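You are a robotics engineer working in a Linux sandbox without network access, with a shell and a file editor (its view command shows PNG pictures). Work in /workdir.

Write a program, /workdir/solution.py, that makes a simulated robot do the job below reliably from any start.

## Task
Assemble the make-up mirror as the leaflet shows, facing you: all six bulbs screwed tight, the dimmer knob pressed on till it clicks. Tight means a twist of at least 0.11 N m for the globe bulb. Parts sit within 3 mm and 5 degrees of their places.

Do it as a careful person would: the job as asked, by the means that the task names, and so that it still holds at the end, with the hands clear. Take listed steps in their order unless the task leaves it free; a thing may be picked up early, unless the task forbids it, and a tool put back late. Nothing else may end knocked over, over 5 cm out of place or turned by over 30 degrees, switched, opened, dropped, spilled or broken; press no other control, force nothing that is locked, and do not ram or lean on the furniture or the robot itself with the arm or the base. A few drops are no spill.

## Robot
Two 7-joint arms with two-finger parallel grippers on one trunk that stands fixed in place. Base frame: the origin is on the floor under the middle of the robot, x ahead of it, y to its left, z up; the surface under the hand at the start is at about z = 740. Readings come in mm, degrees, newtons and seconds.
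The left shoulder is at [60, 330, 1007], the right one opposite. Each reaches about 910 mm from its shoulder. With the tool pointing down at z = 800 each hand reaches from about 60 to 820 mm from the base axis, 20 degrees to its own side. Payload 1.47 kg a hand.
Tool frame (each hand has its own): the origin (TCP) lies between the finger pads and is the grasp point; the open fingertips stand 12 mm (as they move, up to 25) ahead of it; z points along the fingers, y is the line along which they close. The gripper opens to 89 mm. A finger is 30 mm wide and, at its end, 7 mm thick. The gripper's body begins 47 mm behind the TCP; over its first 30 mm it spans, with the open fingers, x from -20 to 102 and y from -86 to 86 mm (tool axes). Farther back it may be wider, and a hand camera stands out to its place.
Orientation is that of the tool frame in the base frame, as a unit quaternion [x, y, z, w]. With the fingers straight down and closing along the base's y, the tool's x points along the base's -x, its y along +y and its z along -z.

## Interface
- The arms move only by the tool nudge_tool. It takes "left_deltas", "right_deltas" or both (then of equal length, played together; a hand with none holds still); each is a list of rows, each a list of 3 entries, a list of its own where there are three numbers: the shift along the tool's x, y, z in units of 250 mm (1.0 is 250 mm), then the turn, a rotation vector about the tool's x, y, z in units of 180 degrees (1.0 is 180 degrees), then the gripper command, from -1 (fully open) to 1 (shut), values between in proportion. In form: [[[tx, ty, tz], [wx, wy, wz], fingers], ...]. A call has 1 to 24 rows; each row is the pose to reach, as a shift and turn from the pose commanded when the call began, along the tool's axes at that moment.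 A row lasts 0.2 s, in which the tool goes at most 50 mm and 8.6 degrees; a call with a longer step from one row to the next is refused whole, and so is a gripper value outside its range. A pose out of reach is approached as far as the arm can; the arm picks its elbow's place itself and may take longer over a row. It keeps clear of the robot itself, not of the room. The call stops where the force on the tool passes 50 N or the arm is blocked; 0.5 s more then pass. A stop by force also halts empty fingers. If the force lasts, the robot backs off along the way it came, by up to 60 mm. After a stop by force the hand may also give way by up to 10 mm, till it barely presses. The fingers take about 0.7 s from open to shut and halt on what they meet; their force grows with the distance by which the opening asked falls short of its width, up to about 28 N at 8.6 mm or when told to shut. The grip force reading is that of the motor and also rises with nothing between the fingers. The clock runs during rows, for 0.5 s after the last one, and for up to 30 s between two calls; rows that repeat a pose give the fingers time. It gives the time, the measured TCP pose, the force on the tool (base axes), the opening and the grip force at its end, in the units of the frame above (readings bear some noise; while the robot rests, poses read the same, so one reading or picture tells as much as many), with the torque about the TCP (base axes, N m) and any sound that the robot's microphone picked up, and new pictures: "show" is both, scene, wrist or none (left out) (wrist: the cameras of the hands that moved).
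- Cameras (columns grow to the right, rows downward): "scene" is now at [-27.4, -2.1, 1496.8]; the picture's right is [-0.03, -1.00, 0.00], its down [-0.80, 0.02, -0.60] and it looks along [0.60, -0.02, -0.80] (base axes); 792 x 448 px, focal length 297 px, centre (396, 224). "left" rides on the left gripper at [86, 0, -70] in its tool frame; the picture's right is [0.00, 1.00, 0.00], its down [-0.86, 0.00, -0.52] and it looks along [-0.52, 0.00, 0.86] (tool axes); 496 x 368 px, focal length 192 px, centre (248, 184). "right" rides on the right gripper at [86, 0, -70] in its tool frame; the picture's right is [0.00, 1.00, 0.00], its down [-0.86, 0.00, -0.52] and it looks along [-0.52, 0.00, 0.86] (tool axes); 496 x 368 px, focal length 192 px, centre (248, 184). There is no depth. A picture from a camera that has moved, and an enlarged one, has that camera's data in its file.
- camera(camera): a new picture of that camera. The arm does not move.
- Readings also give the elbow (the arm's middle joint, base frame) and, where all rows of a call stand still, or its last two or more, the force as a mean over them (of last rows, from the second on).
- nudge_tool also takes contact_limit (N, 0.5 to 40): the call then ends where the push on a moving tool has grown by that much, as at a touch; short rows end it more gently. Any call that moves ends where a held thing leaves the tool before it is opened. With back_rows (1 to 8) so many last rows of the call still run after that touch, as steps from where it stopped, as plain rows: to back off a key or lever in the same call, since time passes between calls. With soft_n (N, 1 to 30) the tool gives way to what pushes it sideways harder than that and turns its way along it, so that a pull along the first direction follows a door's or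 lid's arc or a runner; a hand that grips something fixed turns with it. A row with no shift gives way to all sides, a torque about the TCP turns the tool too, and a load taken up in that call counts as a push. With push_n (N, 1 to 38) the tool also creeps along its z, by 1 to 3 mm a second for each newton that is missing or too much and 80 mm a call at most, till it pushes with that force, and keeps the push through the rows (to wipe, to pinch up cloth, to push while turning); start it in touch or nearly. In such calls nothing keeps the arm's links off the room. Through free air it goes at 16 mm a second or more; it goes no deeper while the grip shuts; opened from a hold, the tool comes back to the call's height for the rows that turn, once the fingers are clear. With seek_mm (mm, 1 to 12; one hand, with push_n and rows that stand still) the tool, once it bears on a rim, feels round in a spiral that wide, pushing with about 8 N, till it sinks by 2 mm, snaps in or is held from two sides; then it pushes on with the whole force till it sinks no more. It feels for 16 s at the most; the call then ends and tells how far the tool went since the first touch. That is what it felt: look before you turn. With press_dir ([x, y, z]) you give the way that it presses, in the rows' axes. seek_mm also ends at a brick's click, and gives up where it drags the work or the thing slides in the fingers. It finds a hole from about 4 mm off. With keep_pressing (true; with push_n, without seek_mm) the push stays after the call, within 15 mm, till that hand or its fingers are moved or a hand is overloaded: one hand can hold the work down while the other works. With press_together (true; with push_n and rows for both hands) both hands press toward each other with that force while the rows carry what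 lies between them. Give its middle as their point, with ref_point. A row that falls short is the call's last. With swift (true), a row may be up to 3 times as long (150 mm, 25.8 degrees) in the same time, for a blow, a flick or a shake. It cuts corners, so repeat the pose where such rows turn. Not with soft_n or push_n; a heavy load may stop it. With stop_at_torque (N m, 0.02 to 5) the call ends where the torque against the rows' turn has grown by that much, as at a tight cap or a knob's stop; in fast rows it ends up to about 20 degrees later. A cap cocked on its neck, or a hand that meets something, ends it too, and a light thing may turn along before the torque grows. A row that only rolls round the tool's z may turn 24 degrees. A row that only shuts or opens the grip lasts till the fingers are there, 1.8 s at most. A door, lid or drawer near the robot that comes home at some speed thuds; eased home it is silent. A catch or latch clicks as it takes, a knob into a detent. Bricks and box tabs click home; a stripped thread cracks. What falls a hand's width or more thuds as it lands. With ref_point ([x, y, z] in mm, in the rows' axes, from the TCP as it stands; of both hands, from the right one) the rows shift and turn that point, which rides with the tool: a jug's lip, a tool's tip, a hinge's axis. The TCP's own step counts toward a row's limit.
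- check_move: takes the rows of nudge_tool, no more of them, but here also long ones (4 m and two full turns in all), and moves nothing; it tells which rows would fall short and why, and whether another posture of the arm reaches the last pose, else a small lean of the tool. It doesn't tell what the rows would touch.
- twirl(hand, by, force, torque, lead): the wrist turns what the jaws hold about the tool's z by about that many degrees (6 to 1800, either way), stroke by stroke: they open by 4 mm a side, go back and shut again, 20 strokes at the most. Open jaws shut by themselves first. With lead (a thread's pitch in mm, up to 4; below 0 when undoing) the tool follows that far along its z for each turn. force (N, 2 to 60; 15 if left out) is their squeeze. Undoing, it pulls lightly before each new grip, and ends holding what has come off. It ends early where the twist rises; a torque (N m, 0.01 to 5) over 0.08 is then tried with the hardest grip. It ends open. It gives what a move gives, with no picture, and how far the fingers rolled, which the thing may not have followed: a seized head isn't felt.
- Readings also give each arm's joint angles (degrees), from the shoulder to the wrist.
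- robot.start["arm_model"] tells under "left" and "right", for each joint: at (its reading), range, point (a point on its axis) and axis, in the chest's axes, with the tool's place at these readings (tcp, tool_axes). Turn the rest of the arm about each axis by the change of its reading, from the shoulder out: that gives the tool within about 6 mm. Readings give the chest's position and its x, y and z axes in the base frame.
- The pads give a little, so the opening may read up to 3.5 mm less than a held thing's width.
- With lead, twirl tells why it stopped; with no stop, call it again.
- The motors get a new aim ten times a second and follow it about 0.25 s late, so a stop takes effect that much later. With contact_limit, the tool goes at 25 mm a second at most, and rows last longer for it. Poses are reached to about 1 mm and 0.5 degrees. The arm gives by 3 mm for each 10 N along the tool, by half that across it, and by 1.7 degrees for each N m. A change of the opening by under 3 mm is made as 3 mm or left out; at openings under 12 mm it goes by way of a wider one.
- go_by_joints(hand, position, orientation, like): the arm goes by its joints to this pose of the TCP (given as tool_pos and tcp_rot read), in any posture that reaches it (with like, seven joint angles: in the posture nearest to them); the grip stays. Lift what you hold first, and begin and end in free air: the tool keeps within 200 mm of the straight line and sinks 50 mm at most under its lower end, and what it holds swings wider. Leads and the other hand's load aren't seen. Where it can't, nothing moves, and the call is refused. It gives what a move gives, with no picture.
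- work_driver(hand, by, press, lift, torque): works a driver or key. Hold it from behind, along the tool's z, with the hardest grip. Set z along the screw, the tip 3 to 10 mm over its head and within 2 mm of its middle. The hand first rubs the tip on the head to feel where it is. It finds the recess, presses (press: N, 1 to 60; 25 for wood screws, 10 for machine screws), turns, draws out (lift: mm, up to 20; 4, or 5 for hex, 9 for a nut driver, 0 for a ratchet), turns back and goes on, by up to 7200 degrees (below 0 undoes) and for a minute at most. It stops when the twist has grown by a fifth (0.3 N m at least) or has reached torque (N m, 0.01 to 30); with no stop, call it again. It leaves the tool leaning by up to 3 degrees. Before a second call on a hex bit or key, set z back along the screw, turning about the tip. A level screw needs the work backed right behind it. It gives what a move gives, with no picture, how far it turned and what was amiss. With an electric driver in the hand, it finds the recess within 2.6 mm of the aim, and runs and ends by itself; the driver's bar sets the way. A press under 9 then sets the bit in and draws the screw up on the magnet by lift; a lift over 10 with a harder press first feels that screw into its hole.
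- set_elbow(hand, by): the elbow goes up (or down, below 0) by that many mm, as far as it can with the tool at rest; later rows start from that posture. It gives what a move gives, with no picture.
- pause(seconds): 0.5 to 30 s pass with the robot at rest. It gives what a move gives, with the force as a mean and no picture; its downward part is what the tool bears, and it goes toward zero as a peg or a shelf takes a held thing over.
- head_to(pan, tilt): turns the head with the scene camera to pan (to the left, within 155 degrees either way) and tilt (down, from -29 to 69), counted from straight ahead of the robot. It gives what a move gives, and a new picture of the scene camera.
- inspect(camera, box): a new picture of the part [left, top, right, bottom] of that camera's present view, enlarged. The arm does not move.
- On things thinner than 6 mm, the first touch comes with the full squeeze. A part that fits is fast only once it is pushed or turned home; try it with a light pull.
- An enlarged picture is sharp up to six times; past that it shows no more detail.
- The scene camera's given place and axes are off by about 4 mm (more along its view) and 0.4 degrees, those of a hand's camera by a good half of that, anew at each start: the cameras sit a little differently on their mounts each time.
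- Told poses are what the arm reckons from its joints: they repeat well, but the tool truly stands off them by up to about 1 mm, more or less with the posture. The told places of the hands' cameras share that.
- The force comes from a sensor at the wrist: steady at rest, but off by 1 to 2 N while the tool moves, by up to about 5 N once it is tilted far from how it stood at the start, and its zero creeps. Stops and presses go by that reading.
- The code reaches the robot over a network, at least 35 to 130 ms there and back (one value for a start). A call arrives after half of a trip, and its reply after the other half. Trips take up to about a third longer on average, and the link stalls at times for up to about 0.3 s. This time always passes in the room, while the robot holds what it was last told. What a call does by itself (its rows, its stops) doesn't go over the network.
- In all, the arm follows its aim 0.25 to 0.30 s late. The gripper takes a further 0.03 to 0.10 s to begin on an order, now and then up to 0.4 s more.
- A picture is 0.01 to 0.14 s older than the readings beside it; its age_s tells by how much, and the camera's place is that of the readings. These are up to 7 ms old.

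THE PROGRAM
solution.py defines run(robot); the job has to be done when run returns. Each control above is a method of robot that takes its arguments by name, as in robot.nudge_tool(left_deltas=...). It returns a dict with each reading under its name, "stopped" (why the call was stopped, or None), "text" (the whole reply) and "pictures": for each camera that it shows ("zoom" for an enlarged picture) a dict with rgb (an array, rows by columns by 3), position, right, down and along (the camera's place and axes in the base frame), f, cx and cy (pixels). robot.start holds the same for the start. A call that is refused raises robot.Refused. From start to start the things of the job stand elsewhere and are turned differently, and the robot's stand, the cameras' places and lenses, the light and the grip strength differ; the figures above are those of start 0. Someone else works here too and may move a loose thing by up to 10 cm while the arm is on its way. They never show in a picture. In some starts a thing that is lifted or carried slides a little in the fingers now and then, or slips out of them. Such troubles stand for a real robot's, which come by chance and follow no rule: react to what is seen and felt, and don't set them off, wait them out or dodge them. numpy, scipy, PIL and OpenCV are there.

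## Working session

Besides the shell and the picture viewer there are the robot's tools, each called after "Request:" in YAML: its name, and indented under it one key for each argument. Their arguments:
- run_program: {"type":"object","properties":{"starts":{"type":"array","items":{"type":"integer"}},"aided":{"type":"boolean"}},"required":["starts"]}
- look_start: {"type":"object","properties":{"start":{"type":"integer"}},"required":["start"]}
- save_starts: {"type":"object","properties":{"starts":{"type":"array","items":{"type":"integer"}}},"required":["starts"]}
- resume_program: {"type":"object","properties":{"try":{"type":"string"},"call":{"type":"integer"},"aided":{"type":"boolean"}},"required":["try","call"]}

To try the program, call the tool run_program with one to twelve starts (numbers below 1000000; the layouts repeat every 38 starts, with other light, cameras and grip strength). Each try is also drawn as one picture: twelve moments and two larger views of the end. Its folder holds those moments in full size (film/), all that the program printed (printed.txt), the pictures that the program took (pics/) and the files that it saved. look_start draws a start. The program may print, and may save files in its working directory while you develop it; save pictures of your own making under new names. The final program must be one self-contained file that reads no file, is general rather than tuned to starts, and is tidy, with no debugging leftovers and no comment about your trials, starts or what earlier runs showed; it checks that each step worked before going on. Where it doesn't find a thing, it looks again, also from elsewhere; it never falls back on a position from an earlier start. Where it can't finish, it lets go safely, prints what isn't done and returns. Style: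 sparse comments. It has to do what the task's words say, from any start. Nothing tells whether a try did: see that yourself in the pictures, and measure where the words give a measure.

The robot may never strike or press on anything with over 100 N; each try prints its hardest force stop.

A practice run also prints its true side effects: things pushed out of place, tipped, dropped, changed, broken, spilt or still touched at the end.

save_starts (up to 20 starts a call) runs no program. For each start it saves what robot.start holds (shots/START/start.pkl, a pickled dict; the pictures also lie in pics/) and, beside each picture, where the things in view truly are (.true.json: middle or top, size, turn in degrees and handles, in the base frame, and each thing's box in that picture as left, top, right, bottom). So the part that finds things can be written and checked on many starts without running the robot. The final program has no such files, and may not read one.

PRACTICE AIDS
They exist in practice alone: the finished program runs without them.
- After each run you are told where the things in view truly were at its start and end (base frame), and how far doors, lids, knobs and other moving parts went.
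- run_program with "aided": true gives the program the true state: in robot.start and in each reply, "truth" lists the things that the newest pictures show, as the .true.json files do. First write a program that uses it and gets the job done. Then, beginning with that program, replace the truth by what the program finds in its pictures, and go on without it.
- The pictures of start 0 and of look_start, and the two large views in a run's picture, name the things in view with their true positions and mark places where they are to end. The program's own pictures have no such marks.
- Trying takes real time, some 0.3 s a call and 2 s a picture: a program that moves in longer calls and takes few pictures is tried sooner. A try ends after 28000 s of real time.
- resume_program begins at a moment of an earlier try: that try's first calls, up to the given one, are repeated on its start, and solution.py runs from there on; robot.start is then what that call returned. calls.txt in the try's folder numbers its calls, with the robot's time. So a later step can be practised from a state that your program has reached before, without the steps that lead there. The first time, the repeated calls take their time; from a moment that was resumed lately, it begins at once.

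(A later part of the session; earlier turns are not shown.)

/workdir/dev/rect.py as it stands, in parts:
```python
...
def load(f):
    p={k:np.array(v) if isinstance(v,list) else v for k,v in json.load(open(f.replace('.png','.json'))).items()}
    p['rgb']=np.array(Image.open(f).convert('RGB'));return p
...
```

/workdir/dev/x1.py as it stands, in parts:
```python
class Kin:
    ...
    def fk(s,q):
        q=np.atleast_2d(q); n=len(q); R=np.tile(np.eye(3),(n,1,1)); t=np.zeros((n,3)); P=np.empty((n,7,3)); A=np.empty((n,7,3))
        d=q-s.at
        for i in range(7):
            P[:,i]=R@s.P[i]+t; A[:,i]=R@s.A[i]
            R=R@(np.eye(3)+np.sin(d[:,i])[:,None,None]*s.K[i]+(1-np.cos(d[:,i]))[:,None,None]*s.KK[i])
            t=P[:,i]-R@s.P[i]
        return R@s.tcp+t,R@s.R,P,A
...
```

```bash
cd /workdir; cat dev/geo.py dev/rect.py dev/log.sh dev/tab.py; python3 dev/tab.py
```

```text
import sys;sys.path.insert(0,'dev')
from rect import *
from x0 import *
from scipy.optimize import least_squares
def proj(p,P):
    v=P-p['position'];d=v@p['along'];return np.c_[p['cx']+p['f']*(v@p['right'])/d,p['cy']+p['f']*(v@p['down'])/d]
def circ(c,r,n=24,a0=0,a1=360):
    a=np.radians(np.linspace(a0,a1,n,endpoint=False));return np.c_[c[0]+r*np.cos(a),c[1]+r*np.sin(a),np.full(n,c[2])],np.c_[-np.sin(a),np.cos(a),0*a]
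def seg(a,b,n=8,m=.1):
    a=np.array(a,float);b=np.array(b,float);t=np.linspace(m,1-m,n)[:,None];return a+(b-a)*t,np.tile(unit(b-a),(n,1))
def box(cx,cy,hx,hy,z,n=8,m=.1):
    C=[(cx-hx,cy-hy,z),(cx+hx,cy-hy,z),(cx+hx,cy+hy,z),(cx-hx,cy+hy,z)];return [seg(C[i],C[(i+1)%4],n,m) for i in range(4)]
def cat(L): return np.vstack([l[0] for l in L]),np.vstack([l[1] for l in L])
def shift(p,d):
    q=dict(p);B=np.column_stack([p['right'],p['down'],p['along']]);q['position']=p['position']+B@d[:3];B=B@Rot.from_rotvec(np.radians(d[3:6])).as_matrix();q['right'],q['down'],q['along']=B.T;return q
def edges(p,P,T,r):
    u=proj(p,P);t=proj(p,P+T*.1)-u;t/=np.linalg.norm(t,axis=1,keepdims=True);n=np.c_[t[:,1],-t[:,0]]
    s=np.arange(-r-1,r+1.01,.25);G=u[:,None,None]+n[:,None,None]*s[None,:,None,None]+t[:,None,None]*np.array([-1,0,1])[None,None,:,None]-.5
    if 'L' not in p:p['L']=cv2.GaussianBlur(p['rgb'].astype('f4'),(0,0),.6)
    V=cv2.remap(p['L'],G[...,0].reshape(len(u),-1).astype('f4'),G[...,1].reshape(len(u),-1).astype('f4'),cv2.INTER_CUBIC,borderMode=cv2.BORDER_REPLICATE).reshape(len(u),len(s),3,3).mean(2)
    g=np.linalg.norm(V[:,8:]-V[:,:-8],axis=2) if 0 else np.linalg.norm(V[:,4:]-V[:,:-4],axis=2);ss=s[2:-2]
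    k=(g*np.exp(-.5*(ss/r)**2)).argmax(1);ok=(g[np.arange(len(k)),k]>6)&(k>0)&(k<len(ss)-1)
    return u+n*ss[k][:,None],n,ok
def fit(pics,model,x,fixed=(),rs=(6,4,3,2,2),cam=np.zeros(6),freecam=True):
    names=[k for k in x if k not in fixed];v=np.r_[[x[k] for k in names],cam]
    def un(v): return {**x,**dict(zip(names,v))}
    for r in rs:
        obs=[]
        for p in pics:
            q=shift(p,v[-6:]);obs.append(edges(q,*model(un(v),q),r));p['L']=q['L']
        def res(w):
            o=[]
            for p,(e,n,ok) in zip(pics,obs):
                q=shift(p,w[-6:]);o.append((((proj(q,model(un(w),q)[0])-e)*n).sum(1))*ok)
            return np.concatenate(o+[(w[-6:]-cam)/np.array([2,2,2,.25,.25,.25])*(.4 if freecam else 100)])
        v=least_squares(res,v,loss='cauchy',f_scale=r/6).x
    print({k:round(float(a),2) for k,a in un(v).items()},v[-6:],'med',np.median(np.abs(res(v))))
    return un(v),v[-6:]
def draw(pics,model,x,cam,sc=2):
    for i,p in enumerate(pics):
        q=shift(p,cam);im=cv2.resize(p['rgb'],None,fx=sc,fy=sc,interpolation=cv2.INTER_CUBIC)
        for u in proj(q,model(x,q)[0]):cv2.circle(im,tuple(((u*sc-.5)*8).astype(int)),8,(0,255,255),-1,shift=3)
        Image.fromarray(im).save(f'v/{i+1}.png')
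def place(L,x):
    P,T=cat(L);R=rot([0,0,1],x['yaw']);return P@R.T+[x['x'],x['y'],740],T@R.T
def frame(x,p):
    L=[]
    for i in(-1,1):
        for j in(-1,0,1):
            L+=[circ([i*x['sx'],x['sy']+j*x['sp'],x['zs']],x['ro'],16),circ([i*x['sx'],x['sy']+j*x['sp'],x['zs']-x['ch']],x['ri'],16)]
    L+=box(0,x['py'],98,x['ph'],x['zp']-2,12)
    L+=box(0,-120,x['tw'],31,x['zt'],8)[:2]+box(0,-120,x['tw'],31,x['zt'],8)[3:]
    return place(L,x)
def foot(x,p):
    L=box(0,x['by'],x['bx'],x['bh'],x['zb'])+box(0,x['by'],x['sx'],x['sh'],x['zb'])+box(0,0,100,57.5,x['zp']-1.5,12)
    L+=[circ([x['rx'],x['ry'],x['zr']],x['rr'],30),circ([x['rx'],x['ry'],x['zr']],x['ri'],30)]
    for k in range(7):
        a=np.radians(x['a0']-k*x['da']);L.append(circ([x['kx']+x['kr']*np.cos(a),x['ky']+x['kr']*np.sin(a),x['zp']],x['d0']+k*x['d1'],6))
    return place(L,x)
if __name__=='__main__':
    P='runs/006_start0/pics/'
    pics=[load(P+f'0{k}_zoom.png') for k in('12','15','17')]
    x,cam=fit(pics,frame,dict(x=435,y=36,yaw=-2,sx=74,sy=31,sp=90,zs=66,ro=11.5,ri=7.5,ch=1.5,py=31,ph=120,zp=50,tw=22,zt=49),rs=(6,5,4,3,2,2))
    draw(pics,frame,x,cam,1.5)
import json,sys,numpy as np,cv2
from PIL import Image
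def load(f):
    p={k:np.array(v) if isinstance(v,list) else v for k,v in json.load(open(f.replace('.png','.json'))).items()}
    p['rgb']=np.array(Image.open(f).convert('RGB'));return p
def rect(p,c,yaw,w,h,mm,grid=10,ex=None,ey=None):
    a=np.radians(yaw)
    if ex is None: ex=np.array([np.cos(a),np.sin(a),0]);ey=np.array([-np.sin(a),np.cos(a),0])
    U,V=np.meshgrid(np.arange(-w,w,mm),np.arange(h,-h,-mm))
    P=np.array(c)+U[...,None]*ex+V[...,None]*ey-p['position']
    d=P@p['along'];u=p['cx']+p['f']*(P@p['right'])/d;v=p['cy']+p['f']*(P@p['down'])/d
    im=cv2.remap(p['rgb'],(u-.5).astype('f4'),(v-.5).astype('f4'),cv2.INTER_CUBIC)
    for x in np.arange(-(w//grid)*grid,w,grid):
        k=int(round((x+w)/mm));im[::5,k]=(0,255,255);cv2.putText(im,str(int(x)),(k-8,10),0,.3,(255,0,0))
    for y in np.arange(-(h//grid)*grid+grid,h,grid):
        k=int(round((h-y)/mm));im[k,::5]=(0,255,255);cv2.putText(im,str(int(y)),(0,k),0,.3,(255,0,0))
    return im
d=$(ls -d /workdir/runs/* | tail -1); grep -v '^c=\|transit' $d/printed.txt | sed 's/ q=\[[^]]*\] el=\[[^]]*\]//; s/, /,/g' | cut -c1-260
import json,sys,glob,pickle
for s in sorted(int(p.split('/')[1]) for p in glob.glob('shots/*')):
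    T={}
    L=[]
    for c in ['scene','left','right']:
        for t in json.load(open(f'shots/{s}/pics/000_{c}.true.json'))['things']:
            if not any(t['name']==u['name'] and t['centre']==u['centre'] for u in L): L.append(t)
    st=pickle.load(open(f'shots/{s}/start.pkl','rb'))
    print('==',s, st['left_tool_pos'], st['right_tool_pos'], st['chest position'], st['head pan, tilt'])
    for t in L: print('   ',t['name'],t['centre'],t.get('yaw'),t.get('tilt'),'' if 'size' in t else t)
== 0 [488.0, 300.6, 1010.1] [444.5, -128.5, 1033.1] [0.0, 0.0, 1006.8] [-1.6, 53.3]
    mirror foot [672.0, 16.0, 767.0] -113.0 0 
    mirror frame [435.0, 36.0, 789.0] -2.0 0 
    ring dish [582.0, 330.0, 761.0] -88.0 0 
    dimmer knob [565.0, -215.0, 757.0] -179.0 0 
    globe bulb [352.0, 247.0, 756.0] 23.0 69 
    globe bulb [514.0, 334.0, 764.0] -65.0 69 
    globe bulb [576.0, 245.0, 766.0] 118.0 79 
    globe bulb [625.0, -181.0, 764.0] 157.0 69 
    globe bulb [554.0, -101.0, 756.0] 68.0 69 
    globe bulb [386.0, -377.0, 756.0] 124.0 69 
    grey bulb board [554.0, 299.0, 750.0] -88.0 0 
    black bulb board [555.0, -235.0, 750.0] -90.0 0 
    frame rest [434.0, 32.0, 756.0] -92.0 0 
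    bulb mirror leaflet [815.0, 420.0, 873.0] -92.0 0 
== 1 [444.6, 128.7, 1037.8] [426.0, -180.1, 1062.1] [-0.0, 0.1, 1006.9] [-3.7, 54.4]
    mirror foot [663.0, -140.0, 767.0] -100.0 0 
    mirror frame [418.0, -119.0, 789.0] 6.0 0 
    ring dish [587.0, 183.0, 761.0] -92.0 0 
    dimmer knob [463.0, -446.0, 757.0] -100.0 0 
    globe bulb [481.0, 162.0, 764.0] 23.0 70 
    globe bulb [596.0, 86.0, 769.0] 93.0 93 
    globe bulb [665.0, 191.0, 764.0] -71.0 68 
    globe bulb [413.0, -366.0, 761.0] 119.0 92 
    globe bulb [492.0, -366.0, 767.0] 146.0 88 
    globe bulb [622.0, -347.0, 764.0] 70.0 70 
    grey bulb board [556.0, 155.0, 750.0] -92.0 0 
    frame rest [418.0, -123.0, 756.0] -84.0 0 
    black bulb board [531.0, -401.0, 750.0] -95.0 0 
== 2 [380.9, 262.3, 1080.6] [457.7, -63.2, 1006.0] [-0.2, -0.1, 1007.1] [2.4, 54.7]
    mirror foot [641.0, -9.0, 767.0] 14.0 0 
    mirror frame [368.0, 46.0, 789.0] 5.0 0 
    ring dish [535.0, 335.0, 761.0] -90.0 0 
    dimmer knob [538.0, -272.0, 757.0] -145.0 0 
    globe bulb [465.0, 342.0, 764.0] 78.0 69 
    globe bulb [559.0, 470.0, 759.0] -52.0 88 
    globe bulb [583.0, 318.0, 764.0] 148.0 69 
    globe bulb [434.0, -280.0, 765.0] -130.0 74 
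    globe bulb [492.0, -192.0, 778.0] -88.0 0 
    globe bulb [587.0, -205.0, 764.0] 102.0 69 
    frame rest [369.0, 42.0, 756.0] -85.0 0 
    black bulb board [508.0, -221.0, 750.0] -88.0 0 
    grey bulb board [505.0, 305.0, 750.0] -90.0 0 
== 3 [451.0, 102.1, 986.6] [359.0, -156.4, 1085.2] [-0.1, 0.0, 1007.1] [-2.0, 55.7]
    mirror foot [629.0, -211.0, 767.0] -16.0 0 
    mirror frame [385.0, -102.0, 789.0] -2.0 0 
    ring dish [535.0, 185.0, 761.0] -90.0 0 
    dimmer knob [574.0, -406.0, 757.0] 44.0 0 
    globe bulb [430.0, 125.0, 778.0] -90.0 0 
    globe bulb [446.0, 207.0, 764.0] 32.0 69 
    globe bulb [499.0, 30.0, 756.0] -8.0 69 
    globe bulb [420.0, -338.0, 764.0] -51.0 69 
    globe bulb [542.0, -319.0, 768.0] 87.0 89 
    globe bulb [337.0, -334.0, 756.0] 49.0 69 
    grey bulb board [505.0, 155.0, 750.0] -90.0 0 
    frame rest [385.0, -106.0, 756.0] -92.0 0 
    bulb mirror leaflet [828.0, 185.0, 873.0] -75.0 0 
    black bulb board [506.0, -386.0, 750.0] -84.0 0 
== 4 [412.4, 290.8, 1020.2] [439.1, -145.1, 987.3] [-0.1, 0.0, 1007.1] [-1.8, 52.3]
    mirror foot [700.0, -37.0, 767.0] -88.0 0 
    mirror frame [495.0, 39.0, 789.0] 0.0 0 
    ring dish [561.0, 352.0, 761.0] -58.0 0 
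    dimmer knob [491.0, -307.0, 757.0] -144.0 0 
    globe bulb [403.0, 212.0, 756.0] 54.0 69 
    globe bulb [756.0, 205.0, 756.0] 25.0 69 
    globe bulb [656.0, 373.0, 764.0] 32.0 70 
    globe bulb [550.0, -183.0, 769.0] -127.0 89 
    globe bulb [567.0, -278.0, 764.0] 83.0 69 
    globe bulb [664.0, -267.0, 764.0] 84.0 69 
    black bulb board [582.0, -248.0, 750.0] -88.0 0 
    frame rest [495.0, 35.0, 756.0] -90.0 0 
    grey bulb board [605.0, 305.0, 750.0] -90.0 0 
== 5 [452.0, 354.5, 1003.2] [449.1, -113.1, 1052.4] [0.0, -0.0, 1007.1] [-2.7, 56.1]
    mirror foot [654.0, 23.0, 767.0] -7.0 0 
    mirror frame [406.0, 29.0, 789.0] 8.0 0 
    ring dish [535.0, 335.0, 761.0] -90.0 0 
    dimmer knob [527.0, -222.0, 757.0] -96.0 0 
    globe bulb [403.0, 335.0, 764.0] -156.0 71 
    globe bulb [311.0, 297.0, 756.0] 18.0 69 
    globe bulb [547.0, 244.0, 765.0] -11.0 72 
    globe bulb [427.0, -308.0, 764.0] -114.0 70 
    globe bulb [575.0, -306.0, 764.0] -170.0 70 
    globe bulb [587.0, -162.0, 764.0] 74.0 68 
    grey bulb board [505.0, 305.0, 750.0] -90.0 0 
    black bulb board [505.0, -235.0, 750.0] -90.0 0 
    frame rest [406.0, 25.0, 756.0] -82.0 0 
    bulb mirror leaflet [791.0, 406.0, 873.0] -82.0 0 
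== 6 [478.6, 419.9, 984.6] [459.1, -63.2, 1042.3] [-0.0, -0.1, 1007.1] [6.8, 56.8]
    mirror foot [575.0, 88.0, 767.0] 145.0 0 
    mirror frame [339.0, 95.0, 789.0] -3.0 0 
    ring dish [382.0, 394.0, 761.0] 175.0 0 
    dimmer knob [439.0, -187.0, 757.0] 27.0 0 
    globe bulb [531.0, 313.0, 768.0] 58.0 90 
    globe bulb [414.0, 299.0, 764.0] -169.0 69 
    globe bulb [513.0, 360.0, 764.0] -76.0 69 
    globe bulb [510.0, -264.0, 764.0] -56.0 69 
    globe bulb [418.0, -221.0, 764.0] 60.0 69 
    globe bulb [524.0, -183.0, 764.0] -5.0 69 
    grey bulb board [455.0, 355.0, 750.0] -90.0 0 
    bulb mirror leaflet [710.0, 449.0, 873.0] -88.0 0 
    black bulb board [445.0, -188.0, 750.0] -93.0 0 
    frame rest [338.0, 91.0, 756.0] -93.0 0 
== 7 [406.5, 220.3, 1082.3] [385.4, -70.6, 1079.2] [-0.1, -0.0, 1007.0] [2.5, 54.3]
    mirror foot [643.0, -3.0, 767.0] -106.0 0 
    mirror frame [428.0, 37.0, 789.0] 0.0 0 
    ring dish [557.0, 328.0, 761.0] 112.0 0 
    dimmer knob [492.0, -282.0, 757.0] -154.0 0 
    globe bulb [466.0, 347.0, 764.0] 68.0 69 
    globe bulb [354.0, 216.0, 756.0] 55.0 69 
    globe bulb [628.0, 248.0, 764.0] 52.0 69 
    globe bulb [425.0, -259.0, 761.0] -176.0 93 
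    globe bulb [630.0, -266.0, 764.0] -42.0 69 
    globe bulb [546.0, -271.0, 764.0] -129.0 69 
    frame rest [428.0, 33.0, 756.0] -90.0 0 
    grey bulb board [555.0, 306.0, 750.0] -94.0 0 
    black bulb board [543.0, -227.0, 750.0] -86.0 0 
== 8 [378.2, 267.4, 1089.1] [461.3, -39.0, 996.2] [0.0, 0.1, 1007.1] [6.7, 56.5]
    mirror foot [610.0, 44.0, 767.0] -113.0 0 
    mirror frame [354.0, 75.0, 789.0] 1.0 0 
    ring dish [457.0, 414.0, 761.0] -154.0 0 
    dimmer knob [570.0, -258.0, 757.0] -102.0 0 
    globe bulb [411.0, 341.0, 778.0] -97.0 0 
    globe bulb [631.0, 281.0, 756.0] -137.0 69 
    globe bulb [525.0, 284.0, 764.0] -14.0 69 
    globe bulb [423.0, -177.0, 767.0] -71.0 88 
    globe bulb [507.0, -210.0, 764.0] -108.0 69 
    globe bulb [464.0, -305.0, 756.0] -102.0 70 
    frame rest [354.0, 71.0, 756.0] -89.0 0 
    black bulb board [505.0, -193.0, 750.0] -97.0 0 
    grey bulb board [490.0, 361.0, 750.0] -97.0 0 
== 9 [365.3, 140.0, 1087.2] [419.9, -194.5, 1056.6] [-0.0, 0.1, 1007.0] [-0.4, 53.1]
    mirror foot [684.0, -149.0, 767.0] -88.0 0 
    mirror frame [462.0, -114.0, 789.0] 7.0 0 
    ring dish [585.0, 202.0, 761.0] -96.0 0 
    dimmer knob [639.0, -379.0, 757.0] 1.0 0 
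    globe bulb [474.0, 154.0, 778.0] -96.0 0 
    globe bulb [476.0, 239.0, 765.0] 162.0 73 
    globe bulb [728.0, 224.0, 756.0] -107.0 69 
    globe bulb [524.0, -340.0, 764.0] 55.0 70 
    globe bulb [628.0, -455.0, 765.0] -43.0 74 
    globe bulb [482.0, -416.0, 764.0] 73.0 69 
    frame rest [462.0, -118.0, 756.0] -83.0 0 
    grey bulb board [551.0, 176.0, 750.0] -96.0 0 
    black bulb board [548.0, -396.0, 750.0] -91.0 0 
== 10 [420.0, 362.5, 1049.2] [389.5, -41.1, 1087.7] [-0.1, -0.0, 1006.9] [-0.3, 57.3]
    mirror foot [579.0, 28.0, 767.0] -156.0 0 
    mirror frame [322.0, 39.0, 789.0] 4.0 0 
    ring dish [384.0, 381.0, 761.0] -113.0 0 
    dimmer knob [484.0, -201.0, 757.0] -152.0 0 
    globe bulb [472.0, 372.0, 764.0] 107.0 69 
    globe bulb [467.0, 282.0, 768.0] 42.0 90 
    globe bulb [560.0, 349.0, 764.0] 37.0 70 
    globe bulb [400.0, -220.0, 765.0] 11.0 73 
    globe bulb [476.0, -274.0, 764.0] 9.0 69 
    globe bulb [411.0, -318.0, 764.0] -20.0 69 
    grey bulb board [455.0, 332.0, 750.0] -94.0 0 
    frame rest [322.0, 35.0, 756.0] -86.0 0 
    bulb mirror leaflet [729.0, 370.0, 873.0] -92.0 0 
    black bulb board [441.0, -267.0, 750.0] -78.0 0 
== 11 [456.4, 660.7, 1088.4] [337.5, -618.4, 1071.4] [0.1, -0.1, 1006.8] [-3.6, 48.0]
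    mirror foot [778.0, -124.0, 767.0] 3.0 0 
    mirror frame [553.0, -131.0, 789.0] 1.0 0 
    ring dish [673.0, 203.0, 761.0] -161.0 0 
    dimmer knob [663.0, -442.0, 757.0] 86.0 0 
    globe bulb [604.0, 89.0, 765.0] 50.0 74 
    globe bulb [686.0, 92.0, 767.0] -42.0 85 
    globe bulb [586.0, 181.0, 764.0] 45.0 69 
    globe bulb [751.0, -458.0, 764.0] 33.0 71 
    globe bulb [610.0, -422.0, 764.0] 22.0 69 
    globe bulb [667.0, -250.0, 756.0] -46.0 69 
    right wardrobe door [643.0, 992.0, 1129.0] None None {'name': 'right wardrobe door', 'centre': [643.0, 992.0, 1129.0], 'handles': [[594.0, 595.0, 1050.0]], 'moves': 'slides', 'axis': [0.0, 1.0, 0.0], 'now': 0.0, 'shut_open': [0.0, 735.0], 'box': [0, 0, 284, 325]}
== 12 [409.4, 215.8, 1054.2] [437.7, -150.7, 1029.1] [0.1, -0.1, 1006.9] [-5.0, 50.2]
    mirror foot [736.0, -102.0, 767.0] -92.0 0 
    mirror frame [526.0, -103.0, 789.0] -3.0 0 
    ring dish [686.0, 197.0, 761.0] -93.0 0 
    dimmer knob [602.0, -380.0, 757.0] -87.0 0 
    globe bulb [534.0, 170.0, 760.0] -129.0 92 
    globe bulb [766.0, 220.0, 764.0] -12.0 68 
    globe bulb [678.0, 116.0, 764.0] 28.0 70 
    globe bulb [762.0, -434.0, 764.0] -11.0 68 
    globe bulb [690.0, -235.0, 756.0] -56.0 69 
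    globe bulb [614.0, -427.0, 764.0] 170.0 69 
    frame rest [525.0, -107.0, 756.0] -93.0 0 
    grey bulb board [655.0, 169.0, 750.0] -93.0 0 
    black bulb board [649.0, -398.0, 750.0] -84.0 0 
== 13 [402.2, 229.7, 1048.7] [419.4, -195.5, 1071.0] [0.0, 0.0, 1006.9] [-7.8, 52.9]
    mirror foot [697.0, -100.0, 767.0] -8.0 0 
    mirror frame [437.0, -56.0, 789.0] -1.0 0 
    ring dish [604.0, 277.0, 763.0] 19.0 5 
    dimmer knob [463.0, -399.0, 757.0] 143.0 0 
    globe bulb [686.0, 274.0, 756.0] 26.0 69 
    globe bulb [522.0, 282.0, 764.0] -29.0 69 
    globe bulb [503.0, 185.0, 764.0] -94.0 69 
    globe bulb [455.0, -252.0, 759.0] 113.0 88 
    globe bulb [642.0, -369.0, 764.0] 21.0 69 
    globe bulb [560.0, -364.0, 764.0] 95.0 69 
    grey bulb board [547.0, 236.0, 750.0] -106.0 0 
    frame rest [437.0, -60.0, 756.0] -91.0 0 
    black bulb board [542.0, -333.0, 750.0] -83.0 0 
== 14 [422.7, 188.6, 1030.5] [411.5, -211.7, 1041.4] [0.0, 0.0, 1006.8] [-27.1, 55.1]
    mirror foot [692.0, -83.0, 767.0] -169.0 0 
    mirror frame [437.0, -79.0, 789.0] 1.0 0 
    ring dish [637.0, 256.0, 761.0] 91.0 0 
    dimmer knob [588.0, -393.0, 757.0] -60.0 0 
    globe bulb [383.0, 87.0, 756.0] 81.0 69 
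    globe bulb [489.0, 253.0, 764.0] 58.0 69 
    globe bulb [661.0, 155.0, 764.0] -72.0 70 
    globe bulb [453.0, -303.0, 769.0] -78.0 87 
    globe bulb [430.0, -429.0, 766.0] -42.0 123 
    globe bulb [636.0, -295.0, 767.0] -27.0 88 
    grey bulb board [555.0, 205.0, 750.0] -90.0 0 
    frame rest [437.0, -83.0, 756.0] -89.0 0 
    black bulb board [555.0, -335.0, 750.0] -90.0 0 
== 15 [399.4, 234.4, 1073.3] [385.4, -69.6, 1090.4] [0.2, 0.0, 1007.0] [5.0, 53.4]
    mirror foot [682.0, 60.0, 767.0] -9.0 0 
    mirror frame [431.0, 35.0, 789.0] -6.0 0 
    ring dish [585.0, 335.0, 761.0] -90.0 0 
    dimmer knob [497.0, -278.0, 757.0] 122.0 0 
    globe bulb [580.0, 159.0, 756.0] 12.0 69 
    globe bulb [660.0, 362.0, 767.0] 68.0 88 
    globe bulb [500.0, 334.0, 764.0] -73.0 69 
    globe bulb [512.0, -198.0, 765.0] -57.0 76 
    globe bulb [616.0, -282.0, 764.0] 126.0 69 
    globe bulb [593.0, -64.0, 756.0] 180.0 69 
    frame rest [430.0, 31.0, 756.0] -96.0 0 
    grey bulb board [555.0, 305.0, 750.0] -90.0 0 
    black bulb board [557.0, -253.0, 750.0] -91.0 0 
== 16 [448.1, 208.4, 1000.4] [518.4, -210.7, 991.2] [0.2, 0.0, 1007.1] [-19.7, 47.4]
    mirror foot [691.0, -126.0, 767.0] -7.0 0 
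    mirror frame [406.0, -109.0, 789.0] 1.0 0 
    ring dish [565.0, 202.0, 761.0] 116.0 0 
    dimmer knob [569.0, -402.0, 757.0] 6.0 0 
    globe bulb [537.0, 100.0, 767.0] 93.0 88 
    globe bulb [414.0, 175.0, 756.0] -163.0 70 
    globe bulb [679.0, 64.0, 766.0] 134.0 123 
    globe bulb [480.0, -316.0, 764.0] 18.0 70 
    globe bulb [675.0, -363.0, 761.0] -55.0 92 
    globe bulb [637.0, -430.0, 765.0] 24.0 72 
    grey bulb board [555.0, 155.0, 750.0] -90.0 0 
    frame rest [406.0, -113.0, 756.0] -89.0 0 
    black bulb board [555.0, -385.0, 750.0] -90.0 0 
== 17 [418.5, 197.0, 1052.8] [366.0, -139.2, 1093.8] [0.0, 0.0, 1007.0] [-2.4, 57.1]
    mirror foot [572.0, -136.0, 767.0] -25.0 0 
    mirror frame [335.0, -65.0, 789.0] -2.0 0 
    ring dish [509.0, 246.0, 761.0] 115.0 0 
    dimmer knob [434.0, -394.0, 757.0] 7.0 0 
    globe bulb [434.0, 244.0, 764.0] -95.0 69 
    globe bulb [440.0, 175.0, 778.0] -90.0 0 
    globe bulb [624.0, 230.0, 759.0] -123.0 88 
    globe bulb [380.0, -362.0, 764.0] 60.0 70 
    globe bulb [406.0, -314.0, 764.0] 49.0 69 
    globe bulb [543.0, -326.0, 764.0] 19.0 69 
    grey bulb board [455.0, 205.0, 750.0] -90.0 0 
    frame rest [335.0, -69.0, 756.0] -92.0 0 
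    black bulb board [453.0, -341.0, 750.0] -97.0 0 
    bulb mirror leaflet [795.0, 229.0, 873.0] -102.0 0 
== 18 [386.1, 254.5, 1061.3] [383.3, -80.2, 1090.8] [0.0, -0.0, 1007.0] [6.3, 53.2]
    mirror foot [633.0, 33.0, 767.0] -89.0 0 
    mirror frame [431.0, 28.0, 789.0] 5.0 0 
    ring dish [636.0, 353.0, 761.0] -20.0 0 
    dimmer knob [682.0, -252.0, 749.0] -62.0 0 
    globe bulb [493.0, 265.0, 764.0] 117.0 69 
    globe bulb [719.0, 223.0, 756.0] -50.0 69 
    globe bulb [607.0, 253.0, 764.0] 22.0 69 
    globe bulb [389.0, -180.0, 759.0] -55.0 88 
    globe bulb [733.0, -88.0, 756.0] -112.0 69 
    globe bulb [579.0, -268.0, 764.0] -172.0 69 
    grey bulb board [552.0, 311.0, 750.0] -93.0 0 
    frame rest [431.0, 24.0, 756.0] -85.0 0 
    black bulb board [555.0, -235.0, 750.0] -90.0 0 
== 19 [367.6, 281.6, 1094.8] [462.7, -3.9, 1094.8] [0.1, 0.1, 1007.0] [0.7, 57.2]
    mirror foot [577.0, 117.0, 767.0] -90.0 0 
    mirror frame [370.0, 42.0, 789.0] 1.0 0 
    ring dish [494.0, 367.0, 761.0] -151.0 0 
    dimmer knob [590.0, -182.0, 757.0] 82.0 0 
    globe bulb [369.0, 315.0, 760.0] 138.0 92 
    globe bulb [641.0, 261.0, 759.0] -20.0 88 
    globe bulb [556.0, 313.0, 764.0] 180.0 69 
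    globe bulb [425.0, -178.0, 765.0] -166.0 73 
    globe bulb [521.0, -176.0, 767.0] -75.0 88 
    globe bulb [436.0, -260.0, 764.0] 97.0 69 
    frame rest [371.0, 38.0, 756.0] -89.0 0 
    grey bulb board [491.0, 325.0, 750.0] -96.0 0 
    black bulb board [507.0, -231.0, 750.0] -83.0 0 
```

View /workdir/start0/pics/000_scene.png

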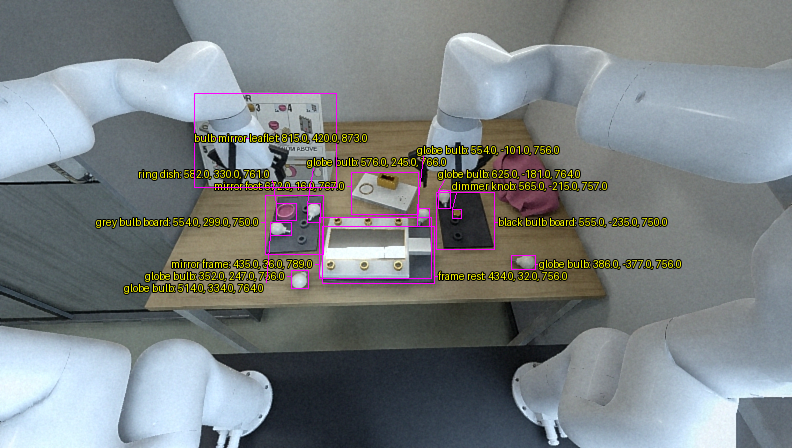

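```bash
cd /workdir; ls runs; ls runs/*/pics | head -150; ls v; cat solution.py | tail -60
```

```text
002_start1
003_start0
004_start0
005_start0
006_start0
007_start17
runs/002_start1/pics:
000_left.json
000_left.png
000_right.json
000_right.png
000_scene.json
000_scene.png

runs/003_start0/pics:
000_left.json
000_left.png
000_right.json
000_right.png
000_scene.json
000_scene.png
004_scene.json
004_scene.png
005_zoom.json
005_zoom.png
006_zoom.json
006_zoom.png
007_zoom.json
007_zoom.png
008_zoom.json
008_zoom.png
009_zoom.json
009_zoom.png
010_zoom.json
010_zoom.png
011_zoom.json
011_zoom.png
012_zoom.json
012_zoom.png
013_zoom.json
013_zoom.png

runs/004_start0/pics:
000_left.json
000_left.png
000_right.json
000_right.png
000_scene.json
000_scene.png
004_right.json
004_right.png
005_zoom.json
005_zoom.png
008_right.json
008_right.png
009_zoom.json
009_zoom.png
011_right.json
011_right.png
012_zoom.json
012_zoom.png
015_right.json
015_right.png
016_zoom.json
016_zoom.png
018_right.json
018_right.png
019_zoom.json
019_zoom.png
021_right.json
021_right.png
022_zoom.json
022_zoom.png
025_right.json
025_right.png
026_zoom.json
026_zoom.png
028_right.json
028_right.png
031_right.json
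031_right.png
032_zoom.json
032_zoom.png
036_left.json
036_left.png
037_zoom.json
037_zoom.png
039_left.json
039_left.png
040_zoom.json
040_zoom.png

runs/005_start0/pics:
000_left.json
000_left.png
000_right.json
000_right.png
000_scene.json
000_scene.png
004_zoom.json
004_zoom.png
007_zoom.json
007_zoom.png
008_zoom.json
008_zoom.png
010_zoom.json
010_zoom.png
012_zoom.json
012_zoom.png
015_zoom.json
015_zoom.png

runs/006_start0/pics:
000_left.json
000_left.png
000_right.json
000_right.png
000_scene.json
000_scene.png
004_zoom.json
004_zoom.png
007_zoom.json
007_zoom.png
010_zoom.json
010_zoom.png
012_zoom.json
012_zoom.png
015_zoom.json
015_zoom.png
017_zoom.json
017_zoom.png
020_zoom.json
020_zoom.png
022_zoom.json
022_zoom.png
025_zoom.json
025_zoom.png
027_zoom.json
027_zoom.png

runs/007_start17/pics:
000_left.json
000_left.png
000_right.json
000_right.png
000_scene.json
000_scene.png
010_right.json
010_right.png
026_right.json
026_right.png
029_right.json
029_right.png
030_zoom.json
030_zoom.png
037_right.json
1.png
2.png
3.png
4.png
5.png
6.png
a.png
b.png
c.png
s
    D=dense(poses);q=k.solve(*D[0]);Q,E=k.track(q,D);n,m,_=Q.shape
    p,R,P,A=k.fk(Q.reshape(-1,7));P=P.reshape(n,m,7,3)
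    mg=k.margin(Q).min(1);sg=1 if h=='left' else -1
    out=(sg*P[:,:,2:5,1]).max((1,2));low=P[:,:,2:5,2].min((1,2));ez=P[:,:,3,2].min(1)
    jump=np.degrees(np.abs(np.diff(Q,axis=1)).max((1,2))) if m>1 else np.zeros(n)
    c=np.maximum(0,25-mg)*3+np.maximum(0,out-abs(wall)+40)+np.maximum(0,900-low)+(1300-ez)*.1+jump*2+(E>1)*1e4+(mg<2)*1e3+np.maximum(0,200-(sg*P[:,:,2:4,1]).min((1,2)))
    if q0 is not None: c+=np.degrees(np.abs(Q[:,0]-q0).max(1))*.15
    o=np.argsort(c)
    if v:
        for i in o[:top]: print(f'c={c[i]:.0f} mg={mg[i]:.0f} out={out[i]:.0f} low={low[i]:.0f} jump={jump[i]:.0f} E={E[i]:.1f}',np.degrees(Q[i,0]).round(),np.degrees(Q[i,-1]).round(),P[i,0,3].round())
    return Q[o[0],0]
def goto(x,h,poses,wall=-450):
    k=x.kin[h];q0=np.radians(x.r[h+'_joint angles']);q=best(k,h,poses,q0,wall,v=True)
    Q=q0+(q-q0)*np.linspace(0,1,20)[:,None];p,R,P,A=k.fk(Q);print('   transit tcp z',p[:,2].min().round(),'y',p[:,1].min().round(),p[:,1].max().round(),'elbow y',P[:,2:5,1].min().round(),P[:,2:5,1].max().round())
    x.go(h,*poses[0],like=np.degrees(q))
def setup(robot):
    x=X(robot);x.kin={h:Kin(robot.start['arm_model'][h],np.array(robot.start['chest position'])) for h in('left','right')};return x
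def view(x,h,P,dist,yaw,tilt=0,z=(3,)):
    R=down(yaw)@rot([0,1,0],tilt); p=np.asarray(P,float)-R@(np.array([86.5,0,-70.3])+dist*np.array([-.517,0,.856]))
    assert p[2]>835,p
    goto(x,h,[(p,R)])
    for k in z: x.zoom(h,P,k)
def szoom(x,P,z):
    c=x.robot.start['pictures']['scene'];v=np.asarray(P,float)-c['position'];u=396+c['f']*(v@c['right'])/(v@c['along']);w=224+c['f']*(v@c['down'])/(v@c['along'])
    a,b=396/z,224/z;u=np.clip(u,a,792-a);w=np.clip(w,b,448-b);x.robot.inspect(camera='scene',box=[int(u-a),int(w-b),int(u+a),int(w+b)])
def truth(x,name,near=None,cam='scene'):
    T=[t for t in x.robot.camera(camera=cam)['truth'] if name in t['name']]
    if near is not None: T.sort(key=lambda t:np.linalg.norm(np.array(t['centre'])-near))
    t=T[0] if T else None
    print('   TRUTH',name,t and {k:v for k,v in t.items() if k not in('size','name','box')});return t
def thing(robot,name): return [t for t in robot.start['truth'] if name in t['name']][0]
def run(robot):
    x=setup(robot);h='right'
    t=thing(robot,'foot');a=t['yaw'];c=np.array(t['centre'])*[1,1,0]+rot([0,0,1],a)@[0,29,0]
    R=down(a-90+180)
    goto(x,h,[(c+[0,0,860],R),(c+[0,0,790],R)]);x.move(h,op=60,hold=3)
    x.move(h,c+[0,0,792],step=20,contact_limit=8);x.call('pause',h,seconds=.5);x.move(h,op=0,hold=5);x.move(h,d=[0,0,15],step=5,hold=3);x.call('pause',h,seconds=.5)
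    truth(x,'foot',cam=h)
    x.move(h,d=[0,0,-15],step=5,hold=1);x.move(h,op=70,hold=4);x.move(h,d=[0,0,120])
    t=thing(robot,'mirror frame');a=t['yaw'];F=np.array(t['centre'])*[1,1,0];c=F+rot([0,0,1],a)@[74,31,0]
    R=down(a+90)
    goto(x,h,[(c+[0,0,900],R),(c+[0,0,815],R)]);x.move(h,op=45,hold=3)
    x.move(h,c+[0,0,835],step=20);x.move(h,c+[0,0,800],step=3,contact_limit=3);x.move(h,d=[0,0,4],hold=2);x.move(h,op=0,hold=5);x.move(h,d=[0,0,15],step=5,hold=3);x.call('pause',h,seconds=.5)
    truth(x,'mirror frame',cam=h)
    x.move(h,d=[0,0,25],step=5,hold=3);x.call('pause',h,seconds=.5)
    truth(x,'mirror frame',cam=h)
    szoom(x,F+[0,0,800],3)
    x.move(h,d=[0,0,-40],step=4,hold=2);x.move(h,op=70,hold=4);x.move(h,d=[0,0,120]);x.move(h,[400,-300,950])
    t=truth(x,'mirror frame',cam=h);a=t['yaw'];F=np.array(t['centre'])*[1,1,0];c=F+rot([0,0,1],a)@[74,121,0]
    h='left';b=np.array([440,175,0.]);R=down(180)
    goto(x,h,[(b+[0,0,880],R),(b+[0,0,790],R),(c+[0,0,850],R)]);x.move(h,op=52,hold=3)
    x.move(h,b+[0,0,794],step=15,hold=1);x.move(h,op=0,hold=5);x.move(h,d=[0,0,80],step=15);x.zoom(h,x.pose(h)[0]-[0,0,15],3);truth(x,'bulb',x.pose(h)[0],h)
    x.move(h,c+[0,0,865]);x.move(h,c+[0,0,825],step=1.5,contact_limit=2);x.call('pause',h,seconds=.5);x.zoom(h,c+[0,0,810],3);truth(x,'bulb',x.pose(h)[0],h)
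    for k in range(10):
        x.move(h,R=x.cmd[h][1]@rot([0,0,1],-90) if 0 else None,op=52,hold=2)
        x.move(h,R=x.cmd[h][1]@rot([0,0,1],-120),turn=20);x.move(h,op=0,hold=3)
        for i in range(3): x.move(h,R=x.cmd[h][1]@rot([0,0,1],40),turn=10,hold=2,stop_at_torque=.15,tag='roll')
        truth(x,'bulb',x.pose(h)[0],h)
        if x.r['stopped']:break
    x.zoom(h,c+[0,0,810],3)
```

```bash
cd /workdir; python3 dev/sheet.py v/a.png 3 0.6 runs/003_start0/pics/00[5-9]_zoom.png runs/003_start0/pics/01*_zoom.png; cat dev/sheet.py; ls runs/003_start0 runs/007_start17
```

```text
import sys
from PIL import Image, ImageDraw
out=sys.argv[1]; cols=int(sys.argv[2]); sc=float(sys.argv[3]); fs=sys.argv[4:]
ims=[Image.open(f).convert('RGB') for f in fs]
w=int(max(i.width for i in ims)*sc); h=int(max(i.height for i in ims)*sc)
S=Image.new('RGB',(w*cols,h*((len(ims)+cols-1)//cols)))
for k,i in enumerate(ims):
    i=i.resize((int(i.width*sc),int(i.height*sc)),Image.LANCZOS)
    ImageDraw.Draw(i).text((3,3),'/'.join(fs[k].split('/')[-3:]),fill=(255,255,0))
    S.paste(i,((k%cols)*w,(k//cols)*h))
S.save(out)
runs/003_start0:
calls.txt
film
film.png
pics
printed.txt
solution.py

runs/007_start17:
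calls.txt
film
film.png
pics
printed.txt
solution.py
```

View /workdir/v/a.png

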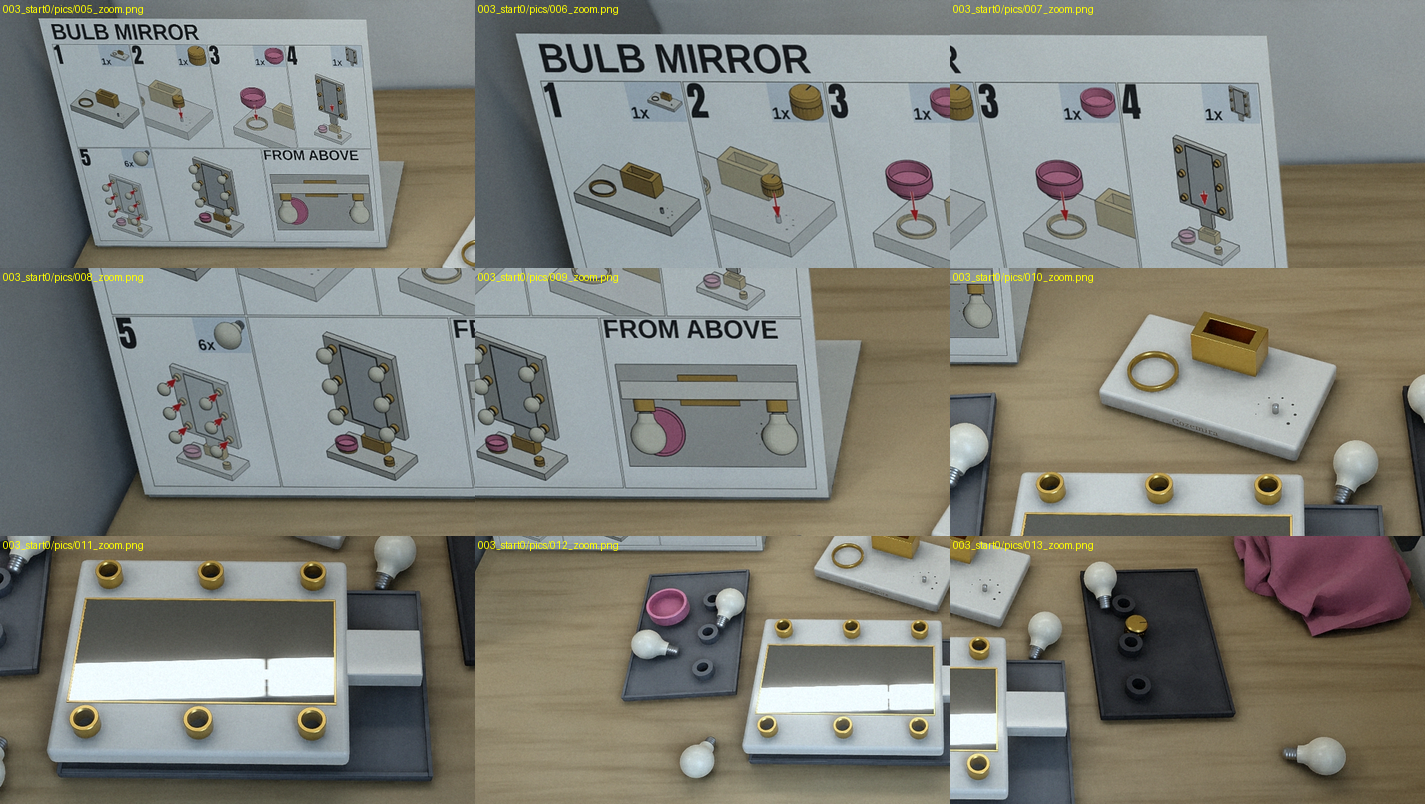

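```bash
cd /workdir; python3 - <<'E'
import pickle,numpy as np
np.set_printoptions(precision=2,suppress=True,linewidth=170)
st=pickle.load(open('shots/0/start.pkl','rb'))
print(st.keys())
import sys;sys.path.insert(0,'dev')
exec(open('dev/x0.py').read());exec(open('dev/x1.py').read())
for h in('left','right'):
    m=st['arm_model'][h];print(m)
    k=Kin(m,np.array(st['chest position']))
    p,R,P,A=k.fk(np.zeros(7));print(p,R,P,A,sep='\n')
E
head -40 runs/007_start17/calls.txt | cut -c1-200; grep -n go_by runs/00[4-7]*/calls.txt | head -0; cat runs/006_start0/calls.txt | cut -c1-160
```

```text
dict_keys(['stopped', 'text', 't', 'left_tool_pos', 'left_tcp_rot', 'left_contact_force', 'left_torque', 'left_opening', 'left_gripper_force', 'left_joint angles', 'left_elbow', 'right_tool_pos', 'right_tcp_rot', 'right_contact_force', 'right_torque', 'right_opening', 'right_gripper_force', 'right_joint angles', 'right_elbow', 'chest position', 'chest axes', 'head pan, tilt', 'pictures', 'arm_model'])
{'at': [76.45, -23.5, -62.98, 118.92, -21.75, 73.39, -157.92], 'range': [[-175.0, 175.0], [-116.0, 118.0], [-175.0, 175.0], [-3.0, 181.0], [-175.0, 175.0], [-95.0, 178.0], [-175.0, 175.0]], 'point': [[60.0, 330.0, 0.0], [60.0, 330.0, 0.0], [32.6, 443.6, 268.7], [83.2, 433.3, 278.2], [417.4, 329.2, 249.6], [417.4, 329.2, 249.6], [487.9, 300.7, 152.7]], 'axis': [[0.0, 0.0, -1.0], [0.9722, 0.2344, 0.0], [0.0934, -0.3876, -0.9171], [0.2502, 0.9007, -0.3552], [-0.8887, 0.3592, 0.285], [0.3748, 0.9271, 0.0], [-0.0009, 0.0003, 1.0]], 'slides': [False, False, False, False, False, False, False], 'tcp': [488.1, 300.6, 2.9], 'tool_axes': [[-1.0, -0.0013, -0.0009], [-0.0013, 1.0, -0.0003], [0.0009, -0.0003, -1.0]]}
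[[ -40.9   330.1  1889.12]]
[[[-1. -0.  0.]
  [ 0. -1.  0.]
  [ 0.  0.  1.]]]
[[[  60.    330.   1006.8 ]
  [  60.    330.   1006.8 ]
  [  59.98  329.99 1299.81]
  [ 112.48  330.   1299.8 ]
  [  34.98  330.03 1642.35]
  [  34.98  330.03 1642.35]
  [ -40.97  330.03 1739.32]]]
[[[ 0.  0. -1.]
  [-0.  1.  0.]
  [-0. -0. -1.]
  [-0.  1. -0.]
  [-0. -0. -1.]
  [-0.  1. -0.]
  [-0. -0. -1.]]]
{'at': [54.82, -9.64, -25.16, 115.4, -4.24, 73.39, -148.81], 'range': [[-175.0, 175.0], [-116.0, 118.0], [-175.0, 175.0], [-3.0, 181.0], [-175.0, 175.0], [-95.0, 178.0], [-175.0, 175.0]], 'point': [[60.0, -330.0, 0.0], [60.0, -330.0, 0.0], [31.7, -370.1, 288.9], [77.0, -344.7, 296.8], [379.6, -168.2, 272.9], [379.6, -168.2, 272.9], [444.6, -128.8, 175.9]], 'axis': [[0.0, 0.0, 1.0], [-0.8174, 0.5761, 0.0], [-0.0965, -0.1369, 0.9859], [-0.4983, 0.8641, 0.0712], [0.8197, 0.4963, -0.286], [-0.5178, 0.8555, 0.0004], [-0.0004, 0.0002, -1.0]], 'slides': [False, False, False, False, False, False, False], 'tcp': [444.5, -128.8, 26.1], 'tool_axes': [[-1.0, 0.0001, 0.0004], [0.0001, 1.0, 0.0002], [-0.0004, 0.0002, -1.0]]}
[[ -40.99 -329.95 1889.05]]
[[[-1.  0.  0.]
  [-0. -1.  0.]
  [ 0.  0.  1.]]]
[[[  60.   -330.   1006.8 ]
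  [  60.   -330.   1006.8 ]
  [  59.99 -329.97 1299.84]
  [ 112.52 -330.03 1299.78]
  [  35.05 -330.   1642.25]
  [  35.05 -330.   1642.25]
  [ -40.97 -329.98 1739.25]]]
[[[ 0.  0.  1.]
  [-0.  1.  0.]
  [-0.  0.  1.]
  [ 0.  1. -0.]
  [ 0.  0.  1.]
  [-0.  1. -0.]
  [ 0.  0.  1.]]]
1 6.3 s go_by_joints
2 8.1 s nudge_tool
3 11.1 s nudge_tool
4 12.2 s pause
5 15.0 s nudge_tool
6 16.0 s nudge_tool
7 17.1 s pause
8 17.2 s camera
9 18.6 s nudge_tool
10 21.3 s nudge_tool
11 22.5 s nudge_tool
12 24.3 s go_by_joints
13 25.9 s nudge_tool
14 27.3 s nudge_tool
15 29.7 s nudge_tool
16 30.9 s nudge_tool
17 33.1 s nudge_tool
18 35.0 s nudge_tool
19 36.0 s pause
20 36.1 s camera
21 38.3 s nudge_tool
22 39.4 s pause
23 39.5 s camera
24 39.6 s inspect
25 42.6 s nudge_tool
26 45.1 s nudge_tool
27 46.3 s nudge_tool
28 48.9 s nudge_tool
29 49.0 s camera
30 53.5 s go_by_joints
31 55.3 s nudge_tool
32 57.3 s nudge_tool
33 59.3 s nudge_tool
34 61.2 s nudge_tool
35 61.2 s inspect
36 61.3 s camera
37 62.6 s nudge_tool
38 65.8 s nudge_tool
39 66.9 s pause
40 67.0 s inspect
1 3.4 s go_by_joints
2 5.4 s go_by_joints
3 5.6 s inspect
4 11.9 s go_by_joints
5 12.0 s inspect
6 17.0 s go_by_joints
7 17.2 s inspect
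8 20.7 s go_by_joints
9 20.8 s inspect
10 23.5 s go_by_joints
11 23.6 s inspect
12 27.6 s go_by_joints
13 27.7 s inspect
14 29.8 s go_by_joints
15 29.9 s inspect
16 31.9 s go_by_joints
17 32.0 s inspect
18 34.9 s go_by_joints
19 35.0 s inspect
20 36.9 s go_by_joints
21 37.0 s inspect
```

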